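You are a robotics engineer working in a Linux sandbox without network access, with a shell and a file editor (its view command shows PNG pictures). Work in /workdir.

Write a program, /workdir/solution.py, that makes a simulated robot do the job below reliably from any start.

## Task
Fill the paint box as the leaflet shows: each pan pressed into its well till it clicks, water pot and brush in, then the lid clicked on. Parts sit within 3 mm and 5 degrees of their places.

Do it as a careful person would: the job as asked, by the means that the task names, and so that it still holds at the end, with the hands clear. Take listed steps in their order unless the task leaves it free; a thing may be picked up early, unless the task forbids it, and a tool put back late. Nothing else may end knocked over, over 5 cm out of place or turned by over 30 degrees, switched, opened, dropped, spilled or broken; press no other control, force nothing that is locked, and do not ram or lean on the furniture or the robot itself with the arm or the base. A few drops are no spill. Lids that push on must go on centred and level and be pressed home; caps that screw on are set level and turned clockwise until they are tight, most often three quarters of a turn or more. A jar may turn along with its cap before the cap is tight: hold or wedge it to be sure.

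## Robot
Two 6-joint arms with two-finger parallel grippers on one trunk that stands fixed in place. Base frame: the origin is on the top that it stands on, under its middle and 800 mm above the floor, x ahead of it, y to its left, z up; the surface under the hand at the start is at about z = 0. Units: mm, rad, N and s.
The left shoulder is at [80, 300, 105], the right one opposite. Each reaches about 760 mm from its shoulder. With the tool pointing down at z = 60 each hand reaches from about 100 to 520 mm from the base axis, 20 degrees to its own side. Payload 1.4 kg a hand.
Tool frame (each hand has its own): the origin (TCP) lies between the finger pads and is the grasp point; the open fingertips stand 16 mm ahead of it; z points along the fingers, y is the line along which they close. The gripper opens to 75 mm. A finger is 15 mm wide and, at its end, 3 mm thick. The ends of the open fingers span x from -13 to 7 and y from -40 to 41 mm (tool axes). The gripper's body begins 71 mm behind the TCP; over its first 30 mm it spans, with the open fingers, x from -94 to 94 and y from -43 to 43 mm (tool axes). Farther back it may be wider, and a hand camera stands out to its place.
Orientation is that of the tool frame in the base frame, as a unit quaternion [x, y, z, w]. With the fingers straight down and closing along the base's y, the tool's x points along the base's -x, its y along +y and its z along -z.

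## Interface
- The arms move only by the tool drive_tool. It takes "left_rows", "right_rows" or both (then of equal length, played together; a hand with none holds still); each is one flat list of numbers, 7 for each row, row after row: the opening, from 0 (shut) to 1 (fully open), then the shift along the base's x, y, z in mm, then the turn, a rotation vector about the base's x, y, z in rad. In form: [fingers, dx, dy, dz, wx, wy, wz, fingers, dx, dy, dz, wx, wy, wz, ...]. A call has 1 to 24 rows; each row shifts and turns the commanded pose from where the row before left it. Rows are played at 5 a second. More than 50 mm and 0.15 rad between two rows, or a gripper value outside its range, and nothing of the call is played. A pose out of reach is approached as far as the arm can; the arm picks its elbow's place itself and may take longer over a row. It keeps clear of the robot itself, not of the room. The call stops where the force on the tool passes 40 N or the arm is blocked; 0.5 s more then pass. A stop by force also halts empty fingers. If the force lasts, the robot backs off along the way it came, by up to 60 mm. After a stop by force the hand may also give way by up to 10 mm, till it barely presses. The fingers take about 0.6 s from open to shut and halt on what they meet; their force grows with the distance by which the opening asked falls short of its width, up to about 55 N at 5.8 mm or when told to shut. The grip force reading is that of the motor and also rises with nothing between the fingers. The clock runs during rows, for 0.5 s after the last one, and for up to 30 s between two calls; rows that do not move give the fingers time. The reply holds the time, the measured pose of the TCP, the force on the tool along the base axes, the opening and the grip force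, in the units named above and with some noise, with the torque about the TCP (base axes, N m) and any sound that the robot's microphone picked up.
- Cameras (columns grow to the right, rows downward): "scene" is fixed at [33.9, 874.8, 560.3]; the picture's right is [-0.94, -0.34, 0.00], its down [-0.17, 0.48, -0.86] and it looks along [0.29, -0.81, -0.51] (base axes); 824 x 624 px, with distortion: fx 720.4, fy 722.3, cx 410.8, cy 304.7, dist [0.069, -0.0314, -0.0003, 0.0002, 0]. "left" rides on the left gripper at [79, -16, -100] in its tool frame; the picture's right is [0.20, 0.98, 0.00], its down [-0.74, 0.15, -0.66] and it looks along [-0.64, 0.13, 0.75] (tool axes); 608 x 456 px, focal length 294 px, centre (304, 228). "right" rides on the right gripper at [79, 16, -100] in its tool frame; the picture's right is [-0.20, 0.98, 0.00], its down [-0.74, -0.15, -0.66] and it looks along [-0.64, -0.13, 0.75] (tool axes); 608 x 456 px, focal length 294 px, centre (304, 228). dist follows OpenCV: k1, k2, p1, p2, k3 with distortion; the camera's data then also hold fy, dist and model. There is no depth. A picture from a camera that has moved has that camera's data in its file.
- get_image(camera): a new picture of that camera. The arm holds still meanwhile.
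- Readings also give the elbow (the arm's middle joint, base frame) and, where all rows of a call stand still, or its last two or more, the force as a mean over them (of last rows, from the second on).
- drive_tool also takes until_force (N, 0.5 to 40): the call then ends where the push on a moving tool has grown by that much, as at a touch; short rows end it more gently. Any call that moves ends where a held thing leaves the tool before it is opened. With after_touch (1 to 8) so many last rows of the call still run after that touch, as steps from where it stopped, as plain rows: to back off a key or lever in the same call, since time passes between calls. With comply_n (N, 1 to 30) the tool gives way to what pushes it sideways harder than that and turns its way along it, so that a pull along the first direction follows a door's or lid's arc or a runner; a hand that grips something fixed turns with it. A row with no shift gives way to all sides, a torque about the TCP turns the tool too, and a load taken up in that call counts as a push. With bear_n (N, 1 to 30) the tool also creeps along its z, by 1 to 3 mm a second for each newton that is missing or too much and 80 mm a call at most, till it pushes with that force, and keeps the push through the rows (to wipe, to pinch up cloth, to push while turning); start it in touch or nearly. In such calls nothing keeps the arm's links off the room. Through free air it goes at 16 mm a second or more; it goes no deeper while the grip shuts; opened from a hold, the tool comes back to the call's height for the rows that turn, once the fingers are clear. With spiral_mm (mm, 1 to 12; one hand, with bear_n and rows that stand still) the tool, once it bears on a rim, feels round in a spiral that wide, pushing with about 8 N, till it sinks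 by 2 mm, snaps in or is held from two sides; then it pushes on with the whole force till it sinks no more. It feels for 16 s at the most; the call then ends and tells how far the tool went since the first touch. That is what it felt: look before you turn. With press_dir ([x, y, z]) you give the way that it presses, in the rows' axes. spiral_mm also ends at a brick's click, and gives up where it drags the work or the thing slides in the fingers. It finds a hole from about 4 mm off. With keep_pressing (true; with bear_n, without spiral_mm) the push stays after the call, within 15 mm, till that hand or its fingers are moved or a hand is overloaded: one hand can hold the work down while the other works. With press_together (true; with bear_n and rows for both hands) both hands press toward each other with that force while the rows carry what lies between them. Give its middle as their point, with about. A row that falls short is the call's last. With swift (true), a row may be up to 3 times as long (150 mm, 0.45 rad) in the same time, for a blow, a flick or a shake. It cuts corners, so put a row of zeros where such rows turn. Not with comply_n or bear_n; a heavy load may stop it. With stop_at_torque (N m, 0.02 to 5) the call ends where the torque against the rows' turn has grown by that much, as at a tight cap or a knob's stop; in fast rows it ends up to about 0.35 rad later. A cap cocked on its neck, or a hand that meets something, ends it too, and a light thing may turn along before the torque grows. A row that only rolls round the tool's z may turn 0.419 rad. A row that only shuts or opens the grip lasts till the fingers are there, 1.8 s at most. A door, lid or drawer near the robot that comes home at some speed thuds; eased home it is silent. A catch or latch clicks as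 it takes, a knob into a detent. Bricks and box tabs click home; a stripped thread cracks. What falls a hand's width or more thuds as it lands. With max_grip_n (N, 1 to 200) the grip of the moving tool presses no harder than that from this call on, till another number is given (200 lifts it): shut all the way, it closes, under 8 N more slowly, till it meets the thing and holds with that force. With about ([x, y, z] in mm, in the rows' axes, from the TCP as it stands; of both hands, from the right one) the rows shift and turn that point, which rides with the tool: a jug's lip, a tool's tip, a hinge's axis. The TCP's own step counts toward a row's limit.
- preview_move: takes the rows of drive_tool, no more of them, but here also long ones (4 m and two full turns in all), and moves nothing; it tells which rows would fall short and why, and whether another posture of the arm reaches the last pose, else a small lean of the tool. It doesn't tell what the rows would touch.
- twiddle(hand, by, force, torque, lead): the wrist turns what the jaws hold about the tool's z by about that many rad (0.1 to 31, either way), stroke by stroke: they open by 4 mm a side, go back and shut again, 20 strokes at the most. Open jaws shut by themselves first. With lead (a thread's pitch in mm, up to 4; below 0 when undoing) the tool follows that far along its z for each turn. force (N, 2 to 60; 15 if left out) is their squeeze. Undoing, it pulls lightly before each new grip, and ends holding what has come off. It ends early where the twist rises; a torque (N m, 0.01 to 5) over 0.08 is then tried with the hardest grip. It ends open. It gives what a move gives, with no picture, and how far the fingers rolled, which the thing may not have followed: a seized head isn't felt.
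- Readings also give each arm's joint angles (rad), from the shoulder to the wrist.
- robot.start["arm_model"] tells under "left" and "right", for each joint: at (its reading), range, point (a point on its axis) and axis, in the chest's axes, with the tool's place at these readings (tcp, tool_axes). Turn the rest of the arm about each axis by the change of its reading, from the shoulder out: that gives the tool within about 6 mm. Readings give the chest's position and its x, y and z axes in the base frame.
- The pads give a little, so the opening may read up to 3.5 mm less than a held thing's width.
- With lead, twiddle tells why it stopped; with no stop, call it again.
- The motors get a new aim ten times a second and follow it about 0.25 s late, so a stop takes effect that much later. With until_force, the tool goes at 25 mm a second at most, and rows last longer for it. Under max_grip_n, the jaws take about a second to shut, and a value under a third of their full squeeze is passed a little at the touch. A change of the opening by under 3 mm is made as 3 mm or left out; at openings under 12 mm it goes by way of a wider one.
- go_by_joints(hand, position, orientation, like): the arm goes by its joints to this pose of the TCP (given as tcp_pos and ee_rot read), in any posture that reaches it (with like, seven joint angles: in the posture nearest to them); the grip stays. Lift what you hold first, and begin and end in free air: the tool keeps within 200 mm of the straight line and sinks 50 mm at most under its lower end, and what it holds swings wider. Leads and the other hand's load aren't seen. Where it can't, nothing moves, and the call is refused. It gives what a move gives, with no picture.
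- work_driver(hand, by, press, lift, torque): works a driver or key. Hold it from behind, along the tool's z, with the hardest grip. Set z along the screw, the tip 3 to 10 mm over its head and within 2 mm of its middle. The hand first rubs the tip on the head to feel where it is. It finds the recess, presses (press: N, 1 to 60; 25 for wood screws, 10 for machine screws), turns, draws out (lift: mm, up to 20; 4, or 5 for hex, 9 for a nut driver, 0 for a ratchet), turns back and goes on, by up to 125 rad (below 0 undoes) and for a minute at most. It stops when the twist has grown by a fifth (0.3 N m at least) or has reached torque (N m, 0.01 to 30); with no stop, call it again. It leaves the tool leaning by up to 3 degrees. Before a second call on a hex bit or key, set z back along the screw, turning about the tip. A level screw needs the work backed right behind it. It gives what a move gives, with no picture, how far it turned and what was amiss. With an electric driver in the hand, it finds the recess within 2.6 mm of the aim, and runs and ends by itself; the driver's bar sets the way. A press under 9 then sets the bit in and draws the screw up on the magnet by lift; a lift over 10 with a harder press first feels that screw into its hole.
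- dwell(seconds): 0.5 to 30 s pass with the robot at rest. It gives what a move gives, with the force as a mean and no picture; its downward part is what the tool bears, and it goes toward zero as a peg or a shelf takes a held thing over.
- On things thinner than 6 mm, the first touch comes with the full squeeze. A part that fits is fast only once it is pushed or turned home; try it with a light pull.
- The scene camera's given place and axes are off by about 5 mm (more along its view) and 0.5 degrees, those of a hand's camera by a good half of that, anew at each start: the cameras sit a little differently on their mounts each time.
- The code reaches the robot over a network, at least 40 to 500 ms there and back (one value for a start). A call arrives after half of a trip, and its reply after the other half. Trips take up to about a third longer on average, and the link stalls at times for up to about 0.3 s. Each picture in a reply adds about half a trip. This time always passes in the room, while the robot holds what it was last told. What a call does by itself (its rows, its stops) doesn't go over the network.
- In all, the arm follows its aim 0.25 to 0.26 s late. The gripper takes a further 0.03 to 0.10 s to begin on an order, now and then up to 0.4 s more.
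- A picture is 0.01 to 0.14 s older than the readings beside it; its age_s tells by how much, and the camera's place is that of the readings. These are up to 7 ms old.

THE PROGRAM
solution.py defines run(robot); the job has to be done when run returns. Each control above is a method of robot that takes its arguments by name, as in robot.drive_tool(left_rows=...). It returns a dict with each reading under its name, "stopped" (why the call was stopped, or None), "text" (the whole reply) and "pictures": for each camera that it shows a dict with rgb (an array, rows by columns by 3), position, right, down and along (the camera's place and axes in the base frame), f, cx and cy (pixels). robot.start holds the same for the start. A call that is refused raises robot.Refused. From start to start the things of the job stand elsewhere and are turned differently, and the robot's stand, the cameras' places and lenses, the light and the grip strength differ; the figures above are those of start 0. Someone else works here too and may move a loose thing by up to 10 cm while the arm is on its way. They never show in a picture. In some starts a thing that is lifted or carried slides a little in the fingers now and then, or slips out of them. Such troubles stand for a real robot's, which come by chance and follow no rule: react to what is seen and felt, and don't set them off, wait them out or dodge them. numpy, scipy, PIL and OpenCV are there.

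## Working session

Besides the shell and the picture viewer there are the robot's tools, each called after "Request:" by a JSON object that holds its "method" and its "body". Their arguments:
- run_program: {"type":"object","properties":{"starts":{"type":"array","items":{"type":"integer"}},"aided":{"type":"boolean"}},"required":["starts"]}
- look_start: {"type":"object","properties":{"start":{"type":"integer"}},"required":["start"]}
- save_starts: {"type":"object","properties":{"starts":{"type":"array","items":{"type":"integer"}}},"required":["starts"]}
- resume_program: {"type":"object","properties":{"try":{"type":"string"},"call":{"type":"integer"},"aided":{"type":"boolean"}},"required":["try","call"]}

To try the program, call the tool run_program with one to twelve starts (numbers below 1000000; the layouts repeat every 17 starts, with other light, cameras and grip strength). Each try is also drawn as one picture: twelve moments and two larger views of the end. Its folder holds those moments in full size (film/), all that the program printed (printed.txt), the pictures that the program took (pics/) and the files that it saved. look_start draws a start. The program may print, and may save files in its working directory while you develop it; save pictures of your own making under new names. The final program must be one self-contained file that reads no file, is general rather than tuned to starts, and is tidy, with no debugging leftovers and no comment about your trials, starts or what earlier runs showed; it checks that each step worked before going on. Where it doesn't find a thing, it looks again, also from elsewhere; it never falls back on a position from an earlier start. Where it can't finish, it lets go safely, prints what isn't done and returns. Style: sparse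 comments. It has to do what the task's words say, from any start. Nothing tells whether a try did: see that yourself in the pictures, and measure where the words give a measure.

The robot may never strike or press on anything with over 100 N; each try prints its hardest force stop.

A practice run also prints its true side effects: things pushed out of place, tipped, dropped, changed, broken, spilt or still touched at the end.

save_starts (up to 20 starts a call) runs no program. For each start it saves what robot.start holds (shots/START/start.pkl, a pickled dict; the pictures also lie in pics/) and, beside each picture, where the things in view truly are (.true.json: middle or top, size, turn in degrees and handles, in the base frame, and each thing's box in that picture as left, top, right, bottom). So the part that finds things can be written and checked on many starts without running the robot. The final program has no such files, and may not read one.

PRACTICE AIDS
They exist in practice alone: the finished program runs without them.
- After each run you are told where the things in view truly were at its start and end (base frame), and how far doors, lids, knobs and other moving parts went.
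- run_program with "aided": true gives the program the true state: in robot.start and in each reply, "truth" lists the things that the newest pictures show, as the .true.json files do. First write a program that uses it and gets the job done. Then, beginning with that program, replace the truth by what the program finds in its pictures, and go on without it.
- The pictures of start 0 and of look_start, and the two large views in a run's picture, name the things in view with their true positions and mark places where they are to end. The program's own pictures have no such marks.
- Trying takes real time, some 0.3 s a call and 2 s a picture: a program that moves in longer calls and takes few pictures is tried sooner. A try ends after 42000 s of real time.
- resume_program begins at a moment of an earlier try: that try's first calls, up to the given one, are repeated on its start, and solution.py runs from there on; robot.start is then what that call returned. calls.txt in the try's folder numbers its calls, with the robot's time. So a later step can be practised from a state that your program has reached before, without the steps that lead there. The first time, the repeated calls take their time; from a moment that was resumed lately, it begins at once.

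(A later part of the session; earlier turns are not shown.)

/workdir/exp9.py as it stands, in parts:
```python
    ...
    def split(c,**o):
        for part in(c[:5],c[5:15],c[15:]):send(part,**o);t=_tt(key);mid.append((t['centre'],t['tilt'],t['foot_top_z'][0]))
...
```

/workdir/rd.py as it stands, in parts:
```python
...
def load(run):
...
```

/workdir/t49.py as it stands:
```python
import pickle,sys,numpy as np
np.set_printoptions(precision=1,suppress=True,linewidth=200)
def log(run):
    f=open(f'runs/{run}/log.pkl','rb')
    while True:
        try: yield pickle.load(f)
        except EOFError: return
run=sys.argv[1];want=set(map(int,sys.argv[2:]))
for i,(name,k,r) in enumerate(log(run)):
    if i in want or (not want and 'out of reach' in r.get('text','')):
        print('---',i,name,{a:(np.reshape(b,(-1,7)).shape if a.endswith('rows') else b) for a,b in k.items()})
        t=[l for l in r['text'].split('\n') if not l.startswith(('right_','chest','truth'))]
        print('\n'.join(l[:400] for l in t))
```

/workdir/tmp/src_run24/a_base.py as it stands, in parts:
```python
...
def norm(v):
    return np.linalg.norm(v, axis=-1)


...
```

View /workdir/tmp/m.png

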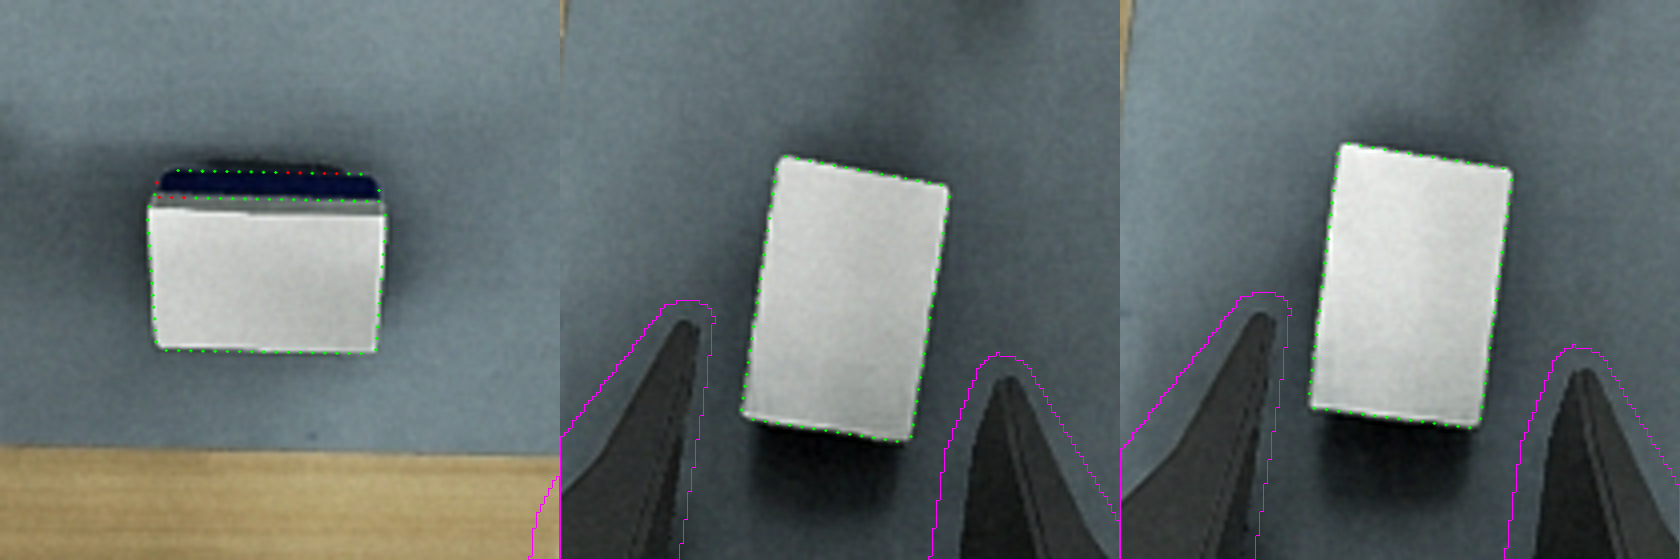

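```bash
cd /workdir && python t49.py 025_start102 74 75 76 96 98 99 100 | grep -e "^---" -e tcp_pos -e ee_rot -e "joint angles" -e "left_force" -e reach -e gap| paste -s -d' ' | sed 's/---/\n/g' | cut -c1-430; python t49.py 025_start102 | grep -e "joint angles" -e "out of reach" | paste - - | cut -c19-70,140-240 | sort | uniq -c | head -40; grep "plan left" runs/025_start102/trace.txt | awk '{print $6,$8,$10,$12}' | sort | uniq -c
```

```text
 74 get_image {'camera': 'left'} 
 75 drive_tool {'left_rows': (3, 7)} left_tcp_pos: [190.5, 334.8, 47.0] left_ee_rot: [-0.09, 0.989, -0.015, -0.117] left_force: [0.4, 1.9, 3.1] left_finger_gap: 47.0 left_joint angles: [-0.237, -0.072, 0.0, 2.281, 1.166, 1.574, -0.054] 
 76 drive_tool {'left_rows': (5, 7)} left_tcp_pos: [189.1, 334.2, 41.2] left_ee_rot: [-0.091, 0.989, -0.017, -0.116] left_force: [-0.1, 0.9, 3.0] left_finger_gap: 47.0 left_joint angles: [-0.239, -0.066, 0.0, 2.3, 1.143, 1.573, -0.054] left hand out of reach, approached as far as the arm can: row 2 (row 2: the arm would meet the robot's body; short by 5.0 mm and 0.0 rad) 
 96 drive_tool {'left_rows': (23, 7)} left_tcp_pos: [151.1, 348.5, 42.1] left_ee_rot: [-0.188, 0.935, -0.06, -0.296] left_force: [-1.2, 0.2, 2.0] left_finger_gap: 35.9 left_joint angles: [-0.438, 0.208, 0.0, 2.241, 1.307, 1.593, -0.033] 
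 98 drive_tool {'left_rows': (3, 7)} left_tcp_pos: [148.6, 346.3, 39.7] left_ee_rot: [-0.184, 0.937, -0.057, -0.292] left_force: [3.2, 2.6, -1.4] left_finger_gap: 35.9 left_joint angles: [-0.429, 0.195, 0.0, 2.26, 1.29, 1.593, -0.033] 
 99 drive_tool {'left_rows': (5, 7)} left_tcp_pos: [143.5, 343.9, 33.1] left_ee_rot: [-0.184, 0.937, -0.057, -0.292] left_force: [3.1, 2.5, -1.1] left_finger_gap: 35.9 left_joint angles: [-0.429, 0.192, 0.0, 2.297, 1.257, 1.593, -0.035] left hand out of reach, approached as far as the arm can: row 3 (row 3: the arm would meet the robot's body; short by 9.0 mm and 0.035 rad) 
 100 drive_tool {'left_rows': (5, 7)} left_tcp_pos: [143.7, 343.8, 52.0] left_ee_rot: [-0.184, 0.941, -0.054, -0.279] left_force: [-1.0, 0.7, -3.1] left_finger_gap: 35.9 left_joint angles: [-0.428, 0.115, 0.0, 2.272, 1.328, 1.593, -0.035]
      1  [-0.239, -0.066, 0.0, 2.3, 1.143, 1.573, -0.054]	le the arm would meet the robot's body; short by 5.0 mm and 0.0 rad)
      1  [-0.419, 0.19, 0.0, 2.297, 1.26, 1.593, -0.037]	lefthe arm would meet the robot's body; short by 3.0 mm and 0.017 rad)
      1  [-0.421, 0.19, 0.0, 2.295, 1.26, 1.592, -0.038]	lefthe arm would meet the robot's body; short by 4.0 mm and 0.017 rad)
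      1  [-0.422, 0.185, 0.0, 2.292, 1.265, 1.593, -0.038]	l: the arm would meet the robot's body; short by 6.0 mm and 0.017 rad)
      1  [-0.422, 0.187, 0.0, 2.297, 1.258, 1.592, -0.033]	l: the arm would meet the robot's body; short by 3.0 mm and 0.0 rad)
      1  [-0.422, 0.188, 0.0, 2.295, 1.257, 1.59, -0.035]	le the arm would meet the robot's body; short by 6.0 mm and 0.017 rad)
      1  [-0.422, 0.192, 0.0, 2.292, 1.265, 1.593, -0.038]	l: the arm would meet the robot's body; short by 4.0 mm and 0.0 rad)
      1  [-0.424, 0.187, 0.0, 2.293, 1.265, 1.59, -0.044]	le the arm would meet the robot's body; short by 4.0 mm and 0.035 rad)
      1  [-0.424, 0.188, 0.0, 2.292, 1.264, 1.593, -0.037]	l: the arm would meet the robot's body; short by 4.0 mm and 0.017 rad)
      1  [-0.424, 0.188, 0.0, 2.293, 1.26, 1.588, -0.037]	le the arm would meet the robot's body; short by 3.0 mm and 0.017 rad)
      1  [-0.424, 0.188, 0.0, 2.295, 1.262, 1.592, -0.033]	l: the arm would meet the robot's body; short by 5.0 mm and 0.017 rad)
      1  [-0.424, 0.192, 0.0, 2.293, 1.26, 1.59, -0.031]	lefthe arm would meet the robot's body; short by 3.0 mm and 0.017 rad)
      1  [-0.424, 0.192, 0.0, 2.295, 1.257, 1.592, -0.038]	l: the arm would meet the robot's body; short by 6.0 mm and 0.0 rad)
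      1  [-0.426, 0.183, 0.0, 2.292, 1.267, 1.592, -0.038]	l: the arm would meet the robot's body; short by 4.0 mm and 0.017 rad)
      1  [-0.426, 0.187, 0.0, 2.292, 1.264, 1.592, -0.037]	l: the arm would meet the robot's body; short by 5.0 mm and 0.017 rad)
      1  [-0.426, 0.188, 0.0, 2.292, 1.26, 1.59, -0.035]	lefthe arm would meet the robot's body; short by 9.0 mm and 0.035 rad)
      1  [-0.426, 0.188, 0.0, 2.293, 1.265, 1.59, -0.035]	le the arm would meet the robot's body; short by 6.0 mm and 0.017 rad)
      1  [-0.426, 0.19, 0.0, 2.297, 1.262, 1.592, -0.033]	le the arm would meet the robot's body; short by 3.0 mm and 0.017 rad)
      1  [-0.426, 0.192, 0.0, 2.293, 1.262, 1.59, -0.035]	le the arm would meet the robot's body; short by 4.0 mm and 0.017 rad)
      1  [-0.426, 0.192, 0.0, 2.295, 1.258, 1.593, -0.038]	l: the arm would meet the robot's body; short by 6.0 mm and 0.0 rad)
      1  [-0.426, 0.195, 0.0, 2.293, 1.26, 1.595, -0.037]	le the arm would meet the robot's body; short by 5.0 mm and 0.0 rad)
      1  [-0.428, 0.185, 0.0, 2.295, 1.265, 1.59, -0.037]	le the arm would meet the robot's body; short by 6.0 mm and 0.017 rad)
      1  [-0.428, 0.188, 0.0, 2.293, 1.262, 1.592, -0.038]	l: the arm would meet the robot's body; short by 6.0 mm and 0.017 rad)
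      1  [-0.428, 0.188, 0.0, 2.295, 1.265, 1.592, -0.033]	l: the arm would meet the robot's body; short by 3.0 mm and 0.017 rad)
      1  [-0.428, 0.192, 0.0, 2.297, 1.258, 1.592, -0.031]	l: the arm would meet the robot's body; short by 5.0 mm and 0.017 rad)
      1  [-0.429, 0.19, 0.0, 2.293, 1.262, 1.59, -0.033]	lefthe arm would meet the robot's body; short by 3.0 mm and 0.0 rad)
      1  [-0.429, 0.19, 0.0, 2.293, 1.262, 1.593, -0.042]	le the arm would meet the robot's body; short by 6.0 mm and 0.017 rad)
      1  [-0.429, 0.192, 0.0, 2.297, 1.257, 1.593, -0.035]	l: the arm would meet the robot's body; short by 9.0 mm and 0.035 rad)
      1  [-0.429, 0.194, 0.0, 2.295, 1.253, 1.59, -0.033]	le the arm would meet the robot's body; short by 5.0 mm and 0.0 rad)
      1 103 22 24 14
      1 105 22 0 0
     28 108 22 36 36
      2 13 33 24 3
      4 15 32 0 0
      1 18 32 36 14
      1 18 32 36 17
      1 20 32 60 31
      1 44 22 12 9
      1 46 36 12 25
      1 50 22 60 31
      1 53 12 6 6
      3 75 32 0 0
      1 75 36 0 0
```

```bash
cd /workdir && grep -n -A70 "DROP orange" runs/025_start111/trace.txt | cut -c1-260; grep -B8 "DROP orange" runs/025_start111/trace.txt | cut -c1-200
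```

```text
53:[121 310s] !! DROP orange pan [141.9 230.4  55.2] h30 l93
54-[123 313s]   !! put_down test drop
55-[123 313s]  > recover
56-[127 319s]   notice [('[168.8 223.8  12.1] h-125 l169', 0.29, 12)]
57-[129 326s]   notice []
58-[131 330s]   notice []
59-[133 335s]   notice [('[168.2 224.   11.8] h-121 l174', 0.36, 14)]
60-[135 342s]   notice [('[170.2 231.2  13.8] h-124 l172', 0.23, 15)]
61-[149 371s] survey left
62-[163 408s] survey right
63-[165 418s]   notice []
64-[167 423s]   notice [('[ 305.2 -236.5   13.5] h78 l16', 0.3, 25)]
65-[169 428s]   notice [('[ 296.4 -221.2   15.8] h4 l17', 0.31, 24)]
66-[171 435s]   notice [('[ 294.  -251.1   12.4] h20 l21', 0.31, 23)]
67-[173 440s]   notice []
68-[175 447s]   notice [('[ 305.  -212.2   20.9] h164 l0', 0.26, 16)]
69-[188 475s] survey left
70-[202 509s] survey right
71-[207 530s]   notice [('[125.  304.8  14. ] h-2 l92', 0.25, 15), ('[169.1 228.5  20.5] h-99 l178', 0.99, 48)]
72-[207 530s] FOUND orange pan [169.1 228.5  20.5] h-99 l178 0.99 true [170.0, 220.0, 17.0] h79.0 l180
73-[207 530s] plan left g 63 w 33 pitch 144 picklean 36 put [349.5 235.9  21. ] h-90 l106 7.2s
74-[209 542s]   notice []
75-[209 542s]  > recover
76-[224 571s] survey left
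77-[237 602s] survey right
78-[240 617s]   notice [('[167.9 227.8  20.7] h-99 l171', 0.4, 26)]
79-[242 624s]   notice [('[158.6 229.4  18.4] h-96 l176', 0.27, 18)]
80-[245 633s]   notice [('[169.8 227.7  20.9] h-98 l179', 0.99, 39)]
81-[247 639s]   notice [('[168.3 228.7  20.4] h-98 l171', 0.35, 24)]
82-[249 646s]   notice []
83-[261 670s] survey left
84-[276 714s] survey right
85-[279 727s]   notice [('[ 294.8 -252.3   23.5] h1 l26', 0.31, 23)]
86-[281 734s]   notice []
87-[283 738s]   notice [('[ 299.2 -219.8   21.9] h168 l0', 0.3, 17)]
88-[286 748s]   notice [('[ 301.9 -242.2   12.1] h40 l14', 0.24, 14), ('[ 259.  -359.2   13.5] h-87 l88', 0.23, 9)]
89-[289 758s]   notice []
90-[292 767s]   notice []
91-[306 796s] survey left
92-[319 829s] survey right
93-[321 838s]   notice [('[ 304.8 -236.1   26.7] h82 l13', 0.24, 19)]
94-[321 838s]   !! find the orange pan was not found
95-[321 838s]  > recover
96-[326 849s]   notice []
97-[328 856s]   notice [('[161.  229.5  20.4] h-93 l165', 0.23, 18)]
98-[331 864s]   notice [('[170.5 228.3  21.1] h-98 l179', 0.99, 39)]
99-[333 870s]   notice [('[170.  228.6  21.4] h-98 l176', 0.82, 35)]
100-[333 870s] FOUND orange pan [170.  228.6  21.4] h-98 l176 0.82 true [170.0, 220.0, 17.0] h79.0 l180
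101-[333 870s]   !! plan no way to take it was found
102-[333 870s]  > recover
103-[337 885s]   notice [('[304.9 322.5   4.4] h145 l0', 0.93, 78), ('[380.  522.3  31.6] h-46 l92', 0.42, 26)]
104-[337 885s] FOUND red pan [304.9 322.5   4.4] h145 l0 0.93 true [309.0, 307.0, 8.0] h142.0 l0
105-[337 885s] plan left g 75 w 32 pitch 0 picklean 0 seat 0.0s
106-[339 890s]   notice [('[304.4 321.    6.6] h145 l0', 0.87, 72)]
107-[345 900s]  picked gap 32.1 hold-nominal [0.6 0.  0.2 0.  0.  0. ]
108-[345 900s]  > insert
109-[347 905s]   hold [-0.3  0.3 -0.2 -0.  -0.  -0. ] 0.91 [272.7 -39.   64.5] h94 l14 true [262.0, -46.0, 66.0] h90.0 l13
110-[347 905s]    box [-0.2 -0.1 -0.  -0.   0.2  0.2] (327, 0.93)
111-[350 908s]   hold [ 0.4 -0.  -0.7  0.1 -0.1 -0. ] 0.88 [276.3 -38.4  47.3] h94 l14 true [265.0, -47.0, 48.0] h91.0 l13
112-[350 908s]    box [ 0.3  0.4 -0.4 -0.   0.1  0.2] (315, 0.89)
113-[355 920s]   entered True [1] [-0.8  0.2  1.1  0.   0.1  0.3] true [268.0, -46.0, 31.0] h90.0 l1
114-[359 926s]   press False 2 true [268.0, -46.0, 30.0] h90.0 l1
115-[359 926s]   at [-0.5 -0.7 -0.2  0.   0.1  0.3] true [268.0, -46.0, 30.0] h90.0 l1
116-[360 927s]    * ['heard: snap'] None [[-1.2, 1.4, 1.0], [0.3, 0.2, -0.5]]
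117-[362 930s]  let go true [268.0, -46.0, 30.0] h91.0 l0
118-[364 933s]    box [-0.7 -0.2  0.9 -0.1 -0.1 -0.2] (364, 0.94)
119-[364 933s]   misfit [ 0.1 -0.   0.5 -1.8  0.9  1.1] true [268.0, -46.0, 30.0] h91.0 l0
120-[364 933s] FINISH red pan True clicked True cpu 201
121-[366 938s]   notice [('[274.  214.1  16.5] h50 l0', 0.92, 78)]
122-[366 938s] FOUND pink pan [274.  214.1  16.5] h50 l0 0.92 true [273.0, 202.0, 17.0] h47.0 l0
123-[366 938s] plan left g 75 w 32 pitch 0 picklean 0 seat 0.1s
[96 236s] survey left
[110 272s] survey right
[113 287s]   notice [('[129.5 259.6  13.2] h52 l91', 0.83, 49)]
[113 287s] FOUND orange pan [129.5 259.6  13.2] h52 l91 0.83 true [134.0, 253.0, 11.0] h-14.0 l90
[113 287s] plan left g 85 w 32 pitch 120 picklean 29 put [191.3 180.5  19.8] h-135 l90 7.2s
[115 299s]   notice [('[129.2 259.8  11.1] h-157 l89', 0.78, 47)]
[120 308s]  picked gap 32.1 hold-nominal [-0.6  0.  -0.8  0.   0.   0. ]
[120 308s]  > put_down
[121 310s] !! DROP orange pan [141.9 230.4  55.2] h30 l93
```

```bash
cd /workdir && grep -A32 "DROP brush" runs/025_start104/trace.txt | cut -c1-200; echo;  grep -A30 "DROP brush" runs/025_start102/trace.txt | cut -c1-200
```

```text
[353 728s] !! DROP brush [294.7   6.4  76.8] h-0 l5
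[355 732s]   !! enter test drop
[355 732s]   !! insert test drop
[355 732s]  > recover
[359 738s]   notice [('[327.3   4.   14.5] h-4 l0', 0.73, 65)]
[359 738s] FOUND brush [327.3   4.   14.5] h-4 l0 0.73 true [326.0, 10.0, 16.0] h177.0 l90
[359 738s] plan right g 44 w 12 pitch 6 picklean 6 seat 0.1s
[361 743s]   notice [('[326.9   6.2  12.9] h-4 l0', 0.73, 95)]
[367 754s]  picked gap 11.2 hold-nominal [-0.5  0.   1.9  0.   0.   0. ]
[367 754s]  > insert
[369 757s]   hold [-0.8 -0.6  1.3 -0.1 -0.1  0.1] 0.69 [186.   -4.3  68.7] h-0 l11 true [186.0, -2.0, 68.0] h-169.0 l79
[369 757s]    box [ 0.3  1.9  2.3  0.4 -0.1  0. ] (151, 0.94)
[372 761s]   hold [ 0.   0.1 -0.1  0.   0.  -0.1] 0.72 [186.9  -6.2  55. ] h-1 l11 true [187.0, -3.0, 55.0] h-169.0 l79
[372 761s]    box [ 0.9  0.7  2.   0.3 -0.1 -0.1] (139, 0.91)
[375 770s]   entered True [0] [  0.5   7.9  16.3 -10.   -0.2  -0. ] true [190.0, 7.0, 44.0] h-171.0 l80
[375 770s]   at [  0.5   7.9  16.3 -10.   -0.2  -0. ] true [190.0, 7.0, 44.0] h-171.0 l80
[378 774s]  let go true [187.0, 4.0, 30.0] h177.0 l92
[380 778s]    box [ 0.1  1.5 -0.5  0.1 -0.  -0.3] (158, 0.99)
[380 778s]   misfit [-0.1  3.1  0.  -0.   0.   0.4] true [187.0, 4.0, 30.0] h177.0 l92
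[382 783s]    box [-0.3  2.5  1.   0.4 -0.1  0.3] (160, 0.96)
[382 783s]   misfit [-0.5  2.7  0.   0.   0.   1. ] true [187.0, 4.0, 30.0] h177.0 l92
[384 786s]    box [ 1.  -0.8 -0.2 -0.1 -0.1 -0.1] (156, 0.98)
[384 786s]   misfit [ 0.2  2.5  0.   0.   0.  -0.2] true [187.0, 4.0, 30.0] h177.0 l92
[384 786s] FINISH brush True clicked False cpu 67
[384 786s]  > review
[386 789s]    box [-0.8 -1.1 -0.5 -0.2  0.1 -0. ] (159, 0.88)
[388 794s]   notice [('[ 265.1 -290.8   20.7] h75 l1', 0.78, 62)]
[388 794s] FOUND lid [ 265.1 -290.8   20.7] h75 l1 0.78 true [276.0, -283.0, 37.0] h166.0 l0
[388 794s] plan right g 101 w 24 pitch 0 picklean 1 seat 0.1s
[390 801s]   notice [('[ 263.5 -289.4   20.8] h75 l1', 0.81, 70)]
[396 812s]  picked gap 22.8 hold-nominal [-0.4 -0.  -0.7  0.   0.   0. ]
[396 812s]  > insert
[399 818s]   hold [ 2.  -1.1 -0.6 -0.  -0.  -0.1] 0.59 [227.2 -12.2  88.2] h179 l4 true [228.0, -9.0, 100.0] h-90.0 l3

[548 1069s] !! DROP brush [238.6  51.2  72.7] h1 l11
[550 1072s]   !! enter test drop
[550 1072s]   !! insert test drop
[550 1072s]  > recover
[554 1078s]   notice [('[237.4  55.9  36.7] h2 l0', 0.79, 61)]
[554 1078s] FOUND brush [237.4  55.9  36.7] h2 l0 0.79 true [239.0, 47.0, 29.0] h-90.0 l89
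[556 1083s]    box [ 0.3 -0.2  2.4 -0.1 -0.2 -0.2] (191, 0.91)
[556 1083s]   misfit [ 0.9 -3.9  0.  -0.   0.   0.1] true [239.0, 47.0, 29.0] h-90.0 l89
[558 1087s]    box [ 1.9 -0.   0.6 -0.2 -0.3  0.4] (169, 0.88)
[558 1087s]   misfit [ 0.6  0.4  0.   0.  -0.   0.5] true [239.0, 47.0, 29.0] h-90.0 l89
[558 1087s] FINISH brush True clicked False cpu 104
[558 1087s]  > review
[560 1090s]    box [ 0.3  1.4 -0.2  0.1 -0.   0.1] (214, 0.91)
[563 1098s]   notice [('[128.3 343.2   8.9] h112 l0', 0.85, 75)]
[563 1098s] FOUND orange pan [128.3 343.2   8.9] h112 l0 0.85 true [140.0, 337.0, 8.0] h-68.0 l0
[563 1098s] plan left g 108 w 22 pitch 36 picklean 36 put [229.5 221.   16.8] h135 l0 0.4s
[565 1104s]   notice [('[129.8 342.4  12.3] h112 l0', 0.93, 56)]
[567 1107s]   !! pick the left hand was stopped: out of reach
[567 1107s]  > recover
[571 1114s]   notice [('[127.8 343.    8.3] h112 l0', 0.82, 68)]
[571 1114s] FOUND orange pan [127.8 343.    8.3] h112 l0 0.82 true [140.0, 337.0, 8.0] h-68.0 l0
[571 1114s] plan left g 108 w 22 pitch 36 picklean 36 put [229.2 231.   16.8] h135 l0 0.4s
[573 1119s]   notice [('[130.3 342.2  12.5] h112 l0', 0.94, 58)]
[575 1122s]   !! pick the left hand was stopped: out of reach
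[575 1122s]  > recover
[579 1129s]   notice [('[127.9 343.2   8.4] h112 l0', 0.83, 69)]
[579 1129s] FOUND orange pan [127.9 343.2   8.4] h112 l0 0.83 true [140.0, 337.0, 8.0] h-68.0 l0
[579 1129s] plan left g 108 w 22 pitch 36 picklean 36 put [229.5 221.   16.8] h135 l0 0.4s
[581 1134s]   notice [('[130.3 342.   12.6] h112 l0', 0.95, 58)]
[583 1137s]   !! pick the left hand was stopped: out of reach
[583 1137s]  > recover
```

```bash
cd /workdir && python - <<'E'
import pickle
f=open('/workdir/runs/025_start111/log.pkl','rb');i=0;last=None;hist=[]
while True:
    try:name,k,r=pickle.load(f)
    except EOFError:break
    if name!='get_image':hist.append((i,r.get('right_tcp_pos'),r.get('right_force'),r.get('left_tcp_pos')))
    for t in r.get('truth') or []:
        if 'linseed' in t['name']:
            if last is None or t['centre']!=last[1]:print(i,t['centre'],t.get('size'),'last seen',last)
            last=(i,t['centre'])
    i+=1
pickle.dump(hist,open('/workdir/tmp/hist.pkl','wb'))
E
grep -n -A25 "DROP brush" runs/025_start111/trace.txt | cut -c1-200; grep -n -A14 -B3 -e "cannot reach" -e "no way" runs/025_start111/trace.txt | cut -c1-200 | tail -52
```

```text
0 [490.0, -130.0, 11.0] [86.0, 82.0, 22.0] last seen None
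709 [488.0, -137.0, 11.0] [86.0, 82.0, 22.0] last seen (699, [490.0, -130.0, 11.0])
301:[671 1570s] !! DROP brush [279.6 -26.8  80.1] h3 l6
302-[673 1574s]   !! enter test drop
303-[673 1574s]   !! insert test drop
304-[673 1574s]  > recover
305-[677 1580s]   notice [('[279.6 -29.2  46.4] h3 l0', 0.82, 84), ('[270.2 -12.   53.4] h-166 l0', 0.23, 12)]
306-[677 1580s] FOUND brush [279.6 -29.2  46.4] h3 l0 0.82 true [267.0, -37.0, 45.0] h-179.0 l90
307-[677 1580s] plan right g 44 w 12 pitch 6 picklean 6 seat 0.1s
308-[679 1585s]   notice [('[278.6 -27.3  47. ] h4 l0', 0.78, 98)]
309-[683 1594s]  picked gap 11.3 hold-nominal [-0.4  0.  -0.7  0.   0.   0. ]
310-[683 1594s]  > insert
311-[685 1596s]   hold [-0.7 -0.1  0.4  0.2 -0.1 -0.3] 0.73 [198.  -46.6  69.4] h3 l11 true [184.0, -53.0, 65.0] h-91.0 l79
312-[685 1596s]    box [ 2.8  1.5  2.3  0.3 -0.2  0.1] (164, 0.93)
313-[688 1600s]   hold [ 0.  -0.1  0.  -0.  -0.   0.1] 0.7 [201.4 -45.5  55.5] h3 l11 true [188.0, -53.0, 52.0] h-89.0 l79
314-[688 1600s]    box [ 1.6  1.3  1.5  0.3 -0.1 -0.1] (130, 0.75)
315-[690 1608s]   entered True [0] [ -1.3   4.2  15.3 -11.    0.1  -0.3] true [187.0, -46.0, 40.0] h-94.0 l79
316-[690 1608s]   at [ -1.3   4.2  15.3 -11.    0.1  -0.3] true [187.0, -46.0, 40.0] h-94.0 l79
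317-[693 1612s]  let go true [188.0, -48.0, 28.0] h-2.0 l90
318-[695 1616s]    box [ 0.5  0.6 -0.   0.1 -0.1 -0.3] (168, 0.89)
319-[695 1616s]   misfit [0.1 0.7 0.  0.  0.  0.3] true [188.0, -48.0, 28.0] h-2.0 l90
320-[697 1620s]    box [ 0.2  2.2  1.2  0.3 -0.1  0.3] (135, 0.75)
321-[697 1620s]   misfit [ 0.5  0.9  0.   0.  -0.   0.1] true [188.0, -48.0, 28.0] h-2.0 l90
322-[697 1620s] FINISH brush True clicked False cpu 281
323-[697 1620s]  > review
324-[699 1624s]    box [-0.1 -1.4  0.1 -0.   0.  -0.1] (203, 0.91)
325-[702 1634s]   notice [('[585.8  80.1  19.5] h3 l87', 0.24, 19), ('[589.6 -48.7  16.8] h-156 l71', 0.24, 15)]
326-[704 1638s]   notice [('[580.8 -31.4  19.9] h-38 l71', 0.27, 20), ('[568.9  95.5  25.9] h153 l91', 0.24, 18)]
102-[333 870s]  > recover
103-[337 885s]   notice [('[304.9 322.5   4.4] h145 l0', 0.93, 78), ('[380.  522.3  31.6] h-46 l92', 0.42, 26)]
104-[337 885s] FOUND red pan [304.9 322.5   4.4] h145 l0 0.93 true [309.0, 307.0, 8.0] h142.0 l0
105-[337 885s] plan left g 75 w 32 pitch 0 picklean 0 seat 0.0s
106-[339 890s]   notice [('[304.4 321.    6.6] h145 l0', 0.87, 72)]
107-[345 900s]  picked gap 32.1 hold-nominal [0.6 0.  0.2 0.  0.  0. ]
108-[345 900s]  > insert
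109-[347 905s]   hold [-0.3  0.3 -0.2 -0.  -0.  -0. ] 0.91 [272.7 -39.   64.5] h94 l14 true [262.0, -46.0, 66.0] h90.0 l13
110-[347 905s]    box [-0.2 -0.1 -0.  -0.   0.2  0.2] (327, 0.93)
111-[350 908s]   hold [ 0.4 -0.  -0.7  0.1 -0.1 -0. ] 0.88 [276.3 -38.4  47.3] h94 l14 true [265.0, -47.0, 48.0] h91.0 l13
112-[350 908s]    box [ 0.3  0.4 -0.4 -0.   0.1  0.2] (315, 0.89)
113-[355 920s]   entered True [1] [-0.8  0.2  1.1  0.   0.1  0.3] true [268.0, -46.0, 31.0] h90.0 l1
114-[359 926s]   press False 2 true [268.0, -46.0, 30.0] h90.0 l1
115-[359 926s]   at [-0.5 -0.7 -0.2  0.   0.1  0.3] true [268.0, -46.0, 30.0] h90.0 l1
--
140-[395 991s] FOUND purple pan [150.6  89.8  14.2] h79 l22 0.94 true [146.0, 88.0, 14.0] h76.0 l22
141-[395 991s] plan right g 16 w 32 pitch 12 picklean 18 put [ 352.2 -144.4   16.8] h90 l0 1.4s
142-[398 1004s]   notice [('[158.   97.2  18.4] h82 l17', 0.82, 72)]
143:[398 1004s]   !! pick the right hand cannot reach
144-[398 1004s]  > recover
145-[403 1017s]   notice [('[151.4  90.7  13.9] h78 l20', 0.94, 73)]
146-[403 1017s] FOUND purple pan [151.4  90.7  13.9] h78 l20 0.94 true [146.0, 88.0, 14.0] h76.0 l22
147-[403 1017s] plan left g 106 w 22 pitch 12 picklean 13 put [354.5  95.8  16.8] h0 l0 1.6s
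148-[405 1023s]   notice [('[152.4  91.8  13.3] h77 l24', 0.8, 71)]
149-[409 1031s]  picked gap 21.6 hold-nominal [-0.  0. -1.  0.  0.  0.]
150-[409 1031s]  > put_down
151-[411 1036s]   hold [-0.1  0.5 -1.   0.2 -0.5 -0.3] 0.83 [354.1  97.2  36.4] h1 l0 true [348.0, 82.0, 38.0] h-3.0 l3
152-[412 1039s]   at [127.5  59.2 -12.4  -0.    0.4  87.2] true [349.0, 82.0, 19.0] h-3.0 l3
153-[415 1043s]  let go true [347.0, 83.0, 17.0] h-6.0 l0
154-[417 1047s]   notice [('[355.3  97.5  12.4] h-3 l0', 0.83, 65), ('[567.4  43.8   9.7] h4 l85', 0.23, 10)]
155-[417 1047s] FOUND purple pan [355.3  97.5  12.4] h-3 l0 0.83 true [347.0, 83.0, 17.0] h-6.0 l0
156-[417 1047s] plan left g 15 w 32 pitch 0 picklean 0 seat 0.0s
157-[419 1051s]   notice [('[354.8  98.3  13.8] h-3 l0', 0.9, 74)]
--
231-[542 1281s] FINISH green pan True clicked True cpu 229
232-[544 1286s]   notice [('[168.7 228.8  20.4] h-98 l179', 0.94, 40), ('[375.9 350.3   5.9] h11 l0', 0.63, 41)]
233-[544 1286s] FOUND brown pan [168.7 228.8  20.4] h-98 l179 0.94 true [376.0, 329.0, 8.0] h9.0 l0
234:[544 1286s]   !! plan no way to take it was found
235-[544 1286s]  > recover
236-[548 1299s]   notice [('[168.4 229.1  20.6] h-98 l177', 0.94, 40), ('[375.7 350.2   5.7] h11 l0', 0.63, 39)]
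237-[548 1299s] FOUND brown pan [168.4 229.1  20.6] h-98 l177 0.94 true [376.0, 329.0, 8.0] h9.0 l0
238-[548 1299s] plan left g 63 w 33 pitch 144 picklean 38 put [230.8 232.1  21. ] h45 l106 6.9s
239-[550 1311s]   notice []
240-[550 1311s]  > recover
241-[564 1338s] survey left
242-[577 1370s] survey right
243-[581 1386s]   notice [('[370.2 347.7   3.7] h11 l0', 0.85, 70), ('[405.  537.4  10.3] h93 l0', 0.24, 20)]
244-[581 1386s] FOUND brown pan [370.2 347.7   3.7] h11 l0 0.85 true [376.0, 329.0, 8.0] h9.0 l0
245-[581 1386s] plan left g 15 w 32 pitch 0 picklean 0 seat 0.0s
246-[583 1390s]   notice [('[370.6 347.1   4. ] h11 l0', 0.87, 74)]
247-[587 1397s]  picked gap 32.1 hold-nominal [ 0.5  0.  -0.1  0.   0.   0. ]
248-[587 1397s]  > insert
```

```bash
cd /workdir && cat > t55.py <<'E'
import glob,re,numpy as np
np.set_printoptions(precision=1,suppress=True,linewidth=200)
num=lambda s:np.array([float(x) for x in re.findall(r'-?\d+\.?\d*',s)])
for want in('brush','water pot','lid'):
  print('=====',want)
  for f in sorted(glob.glob('runs/01[89]*/trace.txt')+glob.glob('runs/02*/trace.txt')):
    L=open(f).read().split('\n');ms=[];at=None
    for l in L:
        if ' at [' in l:at=l.split(' at ')[1].split(']')[0]+']'
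        if ' misfit' in l:ms.append(l.split('misfit ')[1])
        if 'FINISH' in l:
            if want in l and want=='brush':print(f.split('/')[1][:12],l.split(want)[1][:6],'at',num(at)[:4] if at else '',[num(m.split(']')[0])[[0,1,5]].tolist() if m[0]=='[' else None for m in ms],ms[-1].split('true')[-1])
            elif want in l and want=='water pot':print(f.split('/')[1][:12],l.split(want)[1][:6],[round(float((np.r_[abs(v[:3]),np.linalg.norm(v[3:])]/(2.5,2.5,3.5,3.2)).max()),1) if v is not None else None for v in [num(m.split(']')[0]) if m[0]=='[' else None for m in ms]],ms[-1].split('true')[-1][-24:],end=' | ')
            ms=[]
E
python t55.py | cut -c1-3500
```

```text
===== brush
018_start10  True  at [ -2.3   3.3  13.5 -11.1] [[0.1, 0.5, 0.2], [0.6, 0.5, -0.3]]  [238.0, 1.0, 28.0] h-4.0 l90
018_start11  True  at [ -0.4   3.8  14.5 -10.9] [[0.3, 0.3, 0.0], [1.1, 0.6, -0.1]]  [238.0, -50.0, 28.0] h-4.0 l90
018_start2  True  at [  0.6   4.1  15.5 -11. ] [[0.4, 0.4, 0.1], [0.9, 0.5, -0.1]]  [189.0, 1.0, 28.0] h-4.0 l90
018_start3  True  at [ -1.5   4.3  15.9 -12.4] [[1.3, 0.1, -0.8], [0.3, 0.3, 0.1]]  [238.0, 103.0, 28.0] h0.0 l90
018_start7  True  at [ -1.1   2.1  14.1 -11.3] [[0.1, 0.6, -0.3], [0.8, 0.9, -0.3]]  [238.0, -48.0, 28.0] h-4.0 l90
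018_start8  True  at [ -0.1   2.2  16.3 -11.4] [[-0.0, 0.4, -0.0], [0.1, 0.4, -0.4]]  [237.0, -149.0, 28.0] h-4.0 l90
019_start51  True  at [  0.9   3.3  12.8 -11.6] [[-0.3, 0.6, -0.1], [0.1, 0.7, 0.1]]  [237.0, 51.0, 28.0] h-4.0 l90
019_start63  True  at [  0.6   3.8  16.6 -11.1] [[0.2, 0.1, 0.2], [0.8, 0.3, 0.2]]  [239.0, -49.0, 28.0] h-4.0 l90
019_start64  True  at [ -0.8   3.3  14.7 -11.4] [[0.0, 0.4, 0.2], [-0.0, 0.3, -0.3]]  [188.0, 1.0, 28.0] h-4.0 l90
019_start65  True  at [ -2.3   4.7  14.7 -10.8] [[0.2, 0.2, 0.1], [0.1, 0.5, 0.1]]  [237.0, -49.0, 28.0] h-4.0 l90
019_start66  True  at [  0.2   4.   15.4 -11.4] [[0.4, 0.7, 0.0], [1.1, 0.6, -0.2]]  [240.0, -48.0, 28.0] h-5.0 l90
019_start67  True  at [  1.2   4.   15.7 -11. ] [[0.3, 0.6, 0.1], [1.1, 0.8, -0.1]]  [239.0, -49.0, 28.0] h-4.0 l90
020_start69  True  at [ -1.9   4.7  15.8 -10.8] [[0.2, 0.1, 0.3], [0.1, 0.3, -0.0]]  [238.0, -48.0, 28.0] h-5.0 l90
020_start70  True  at [ -1.3   3.   13.4 -11. ] [[-0.1, -0.3, 0.4], [-0.2, -0.4, 0.3]]  [187.0, 0.0, 29.0] h-180.0 l90
020_start72  True  at [  1.    7.8  14.1 -10.6] [[0.5, 1.2, -0.6], [0.0, 1.3, 0.1]]  [237.0, 51.0, 28.0] h-180.0 l90
020_start73  True  at [  1.    5.5  17.  -10.5] [[-0.1, 0.6, -0.1], [0.4, 0.4, -0.4]]  [238.0, -150.0, 28.0] h-4.0 l90
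020_start74  True  at [ -0.8   3.5  15.3 -12. ] [[-0.8, 0.6, 0.6], [0.1, 0.3, -0.0]]  [236.0, 50.0, 28.0] h-4.0 l90
020_start76  True  at [ -0.    3.8  16.2 -10.5] [[0.6, 0.6, -0.1], [0.9, 0.6, 0.3]]  [239.0, -149.0, 29.0] h180.0 l90
020_start77  True  at [ -1.2   4.5  14.9 -11.2] [[0.1, 0.5, 0.4], [0.2, 0.6, 0.2]]  [188.0, -48.0, 28.0] h-2.0 l90
020_start83  True  at [  0.2   3.6  15.5 -10.9] [[0.1, 0.7, -0.0], [0.5, 1.1, -0.2]]  [238.0, -49.0, 28.0] h-4.0 l90
024_start100  True  at [ -0.7   4.   16.2 -11. ] [[-0.1, 0.2, 0.3], [0.2, 0.7, 0.0]]  [237.0, -49.0, 29.0] h-180.0 l90
024_start108  True  at [  0.1   2.5  12.3 -11.4] [[-0.3, 0.8, 0.2], [-0.0, 0.9, 0.3]]  [237.0, 51.0, 28.0] h-4.0 l90
024_start109  True  at [ -0.8   3.3  13.6 -11.5] [[0.1, 0.5, 0.2], [0.3, 0.8, -0.2]]  [238.0, -48.0, 28.0] h-4.0 l90
024_start110  True  at [  0.6   3.2  14.3 -11.6] [[0.2, 0.4, 0.1], [-0.2, 0.5, -0.2]]  [238.0, -148.0, 28.0] h-4.0 l90
024_start115  True  at [  0.1   3.2  14.3 -11.3] [[-0.0, 0.3, 0.3], [0.2, 0.0, -0.2]]  [187.0, 0.0, 28.0] h-4.0 l90
024_start124  True  at [  1.2   6.4  15.6 -10.9] [[0.5, 0.6, -0.0], [0.9, 0.6, 0.1]]  [238.0, -149.0, 29.0] h-180.0 l90
024_start138  True  at [  0.6   4.4  16.  -10.8] [[0.0, 1.0, 0.2], [-0.2, 1.0, 0.0]]  [188.0, 1.0, 28.0] h0.0 l90
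024_start144  True  at [  0.8   3.3  14.  -11.1] [[0.3, 0.5, -0.1], [0.8, 0.1, 0.2]]  [238.0, -149.0, 28.0] h-4.0 l90
024_start145  True  at [  0.7   4.8  14.2 -11.3] [[0.1, 0.7, 0.2], [0.6, 0.9, -0.5]]  [188.0, -49.0, 28.0] h-4.0 l90
024_start152  True  at [ -1.5   1.8  16.2 -11.6] [[0.1, 0.0, 0.4], [0.7, 0.2, 0.1]]  [238.0, -49.0, 28.0] h-4.0 l90
025_start102  True  at [ 1.6 -0.   0.2 -0.1] [[0.9, -3.9, 0.1], [0.6, 0.4, 0.5]]  [239.0, 47.0, 29.0] h-90.0 l89
025_start103  True  at [ -2.1   2.3  14.7 -11.3] [[-0.1, -0.8, 0.3], [0.7, -0.8, -0.4]]  [238.0, -50.0, 28.0] h-4.0 l90
025_start104  True  at [  0.5   7.9  16.3 -10. ] [[-0.1, 3.1, 0.4], [-0.5, 2.7, 1.0], [0.2, 2.5, -0.2]]  [187.0, 4.0, 30.0] h177.0 l92
025_start105  True  at [ -1.9   2.6  15.1 -11.2] [[-0.7, 0.6, 0.5], [-0.2, 0.8, -0.1]]  [237.0, 101.0, 29.0] h0.0 l90
025_start106  True  at [-0.5 -0.1  0.2 -0.1] [[1.2, -1.1, -0.3], [0.1, -0.9, 0.2]]  [237.0, 49.0, 28.0] h180.0 l90
025_start111  True  at [ -1.3   4.2  15.3 -11. ] [[0.1, 0.7, 0.3], [0.5, 0.9, 0.1]]  [188.0, -48.0, 28.0] h-2.0 l90
025_start123  True  at [  0.3   3.2  14.2 -11.3] [[0.0, 0.8, 0.2], [0.1, 0.9, 0.3]]  [237.0, 51.0, 28.0] h-180.0 l90
025_start133  True  at [ -0.9   5.1  15.7 -11. ] [[0.1, 0.3, 0.3], [0.2, 0.5, -0.1]]  [238.0, -49.0, 28.0] h-4.0 l90
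===== water pot
018_start10  True  [0.9, 0.5] , -74.0, 36.0] h-85.0 l0 | 018_start11  True  [0.6, 0.6] , -126.0, 36.0] h28.0 l0 | 018_start2  True  [0.8, 0.6] , -75.0, 36.0] h134.0 l0 | 018_start3  True  [1.0, 0.5] 0, 26.0, 36.0] h106.0 l0 | 018_start7  True  [0.6, 0.3] -125.0, 36.0] h-175.0 l0 | 018_start8  False [1.6, 2.8, 2.1]  -225.0, 37.0] h-42.0 l7 | 018_start8  False [1.6, 2.8, 1.9]  -225.0, 37.0] h-42.0 l7 | 018_start8  True  [0.9, 0.7] , -224.0, 36.0] h44.0 l0 | 019_start51  True  [0.9, 0.8] , -25.0, 36.0] h-96.0 l0 | 019_start63  True  [0.6, 0.7] -125.0, 36.0] h-122.0 l0 | 019_start64  True  [0.9, 0.7] , -74.0, 36.0] h-90.0 l0 | 019_start65  True  [0.6, 0.4]  -125.0, 36.0] h-60.0 l0 | 019_start66  True  [0.5, 0.5]  -125.0, 36.0] h102.0 l0 | 019_start67  True  [0.4, 0.6] , -125.0, 36.0] h84.0 l0 | 020_start69  True  [0.5, 0.5]  -123.0, 36.0] h-97.0 l0 | 020_start70  True  [1.3, 0.8] , -75.0, 36.0] h129.0 l0 | 020_start72  True  [1.0, 0.8] , -25.0, 36.0] h112.0 l0 | 020_start73  True  [1.3, 0.6] , -225.0, 36.0] h90.0 l0 | 020_start74  True  [1.1, 0.6] 0, -25.0, 36.0] h24.0 l0 | 020_start76  True  [0.7, 0.8]  -226.0, 36.0] h173.0 l0 | 020_start77  True  [0.6, 0.4] , -125.0, 36.0] h36.0 l0 | 020_start83  True  [0.5, 0.5]  -125.0, 36.0] h-82.0 l0 | 024_start100  True  [0.4, 0.2] -124.0, 36.0] h-164.0 l0 | 024_start108  True  [1.0, 0.7] 0, -24.0, 36.0] h31.0 l0 | 024_start109  True  [0.5, 0.8] -125.0, 36.0] h-123.0 l0 | 024_start110  True  [0.9, 0.9]  -224.0, 36.0] h169.0 l0 | 024_start115  True  [0.8, 0.7] , -75.0, 36.0] h-85.0 l0 | 024_start124  True  [0.7, 0.8] , -224.0, 36.0] h92.0 l0 | 024_start138  True  [1.3, 0.9] , -75.0, 36.0] h134.0 l0 | 024_start144  True  [0.8, 0.9]  -225.0, 36.0] h168.0 l0 | 024_start145  True  [0.6, 0.8] , -125.0, 36.0] h60.0 l0 | 024_start152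  True  [0.7, 0.3] , -125.0, 36.0] h13.0 l0 | 025_start102  False [2.5, 1.5, 2.5]  -24.0, 37.0] h-125.0 l7 | 025_start102  False [2.6, 1.6, 2.7]  -24.0, 37.0] h-125.0 l7 | 025_start102  True  [0.5, 1.1] .0, -24.0, 36.0] h2.0 l0 | 025_start103  True  [0.6, 0.4]  -125.0, 36.0] h111.0 l0 | 025_start104  True  [0.7, 0.4] , -75.0, 36.0] h136.0 l0 | 025_start105  True  [1.1, 0.8] .0, 24.0, 36.0] h96.0 l0 | 025_start106  True  [1.1, 0.9] , -25.0, 36.0] h-67.0 l0 | 025_start111  True  [0.4, 0.3] , -125.0, 36.0] h29.0 l0 | 025_start123  True  [0.9, 0.8] , -25.0, 36.0] h153.0 l0 | 025_start133  True  [0.6, 0.4]  -124.0, 36.0] h-55.0 l0 | ===== lid
```

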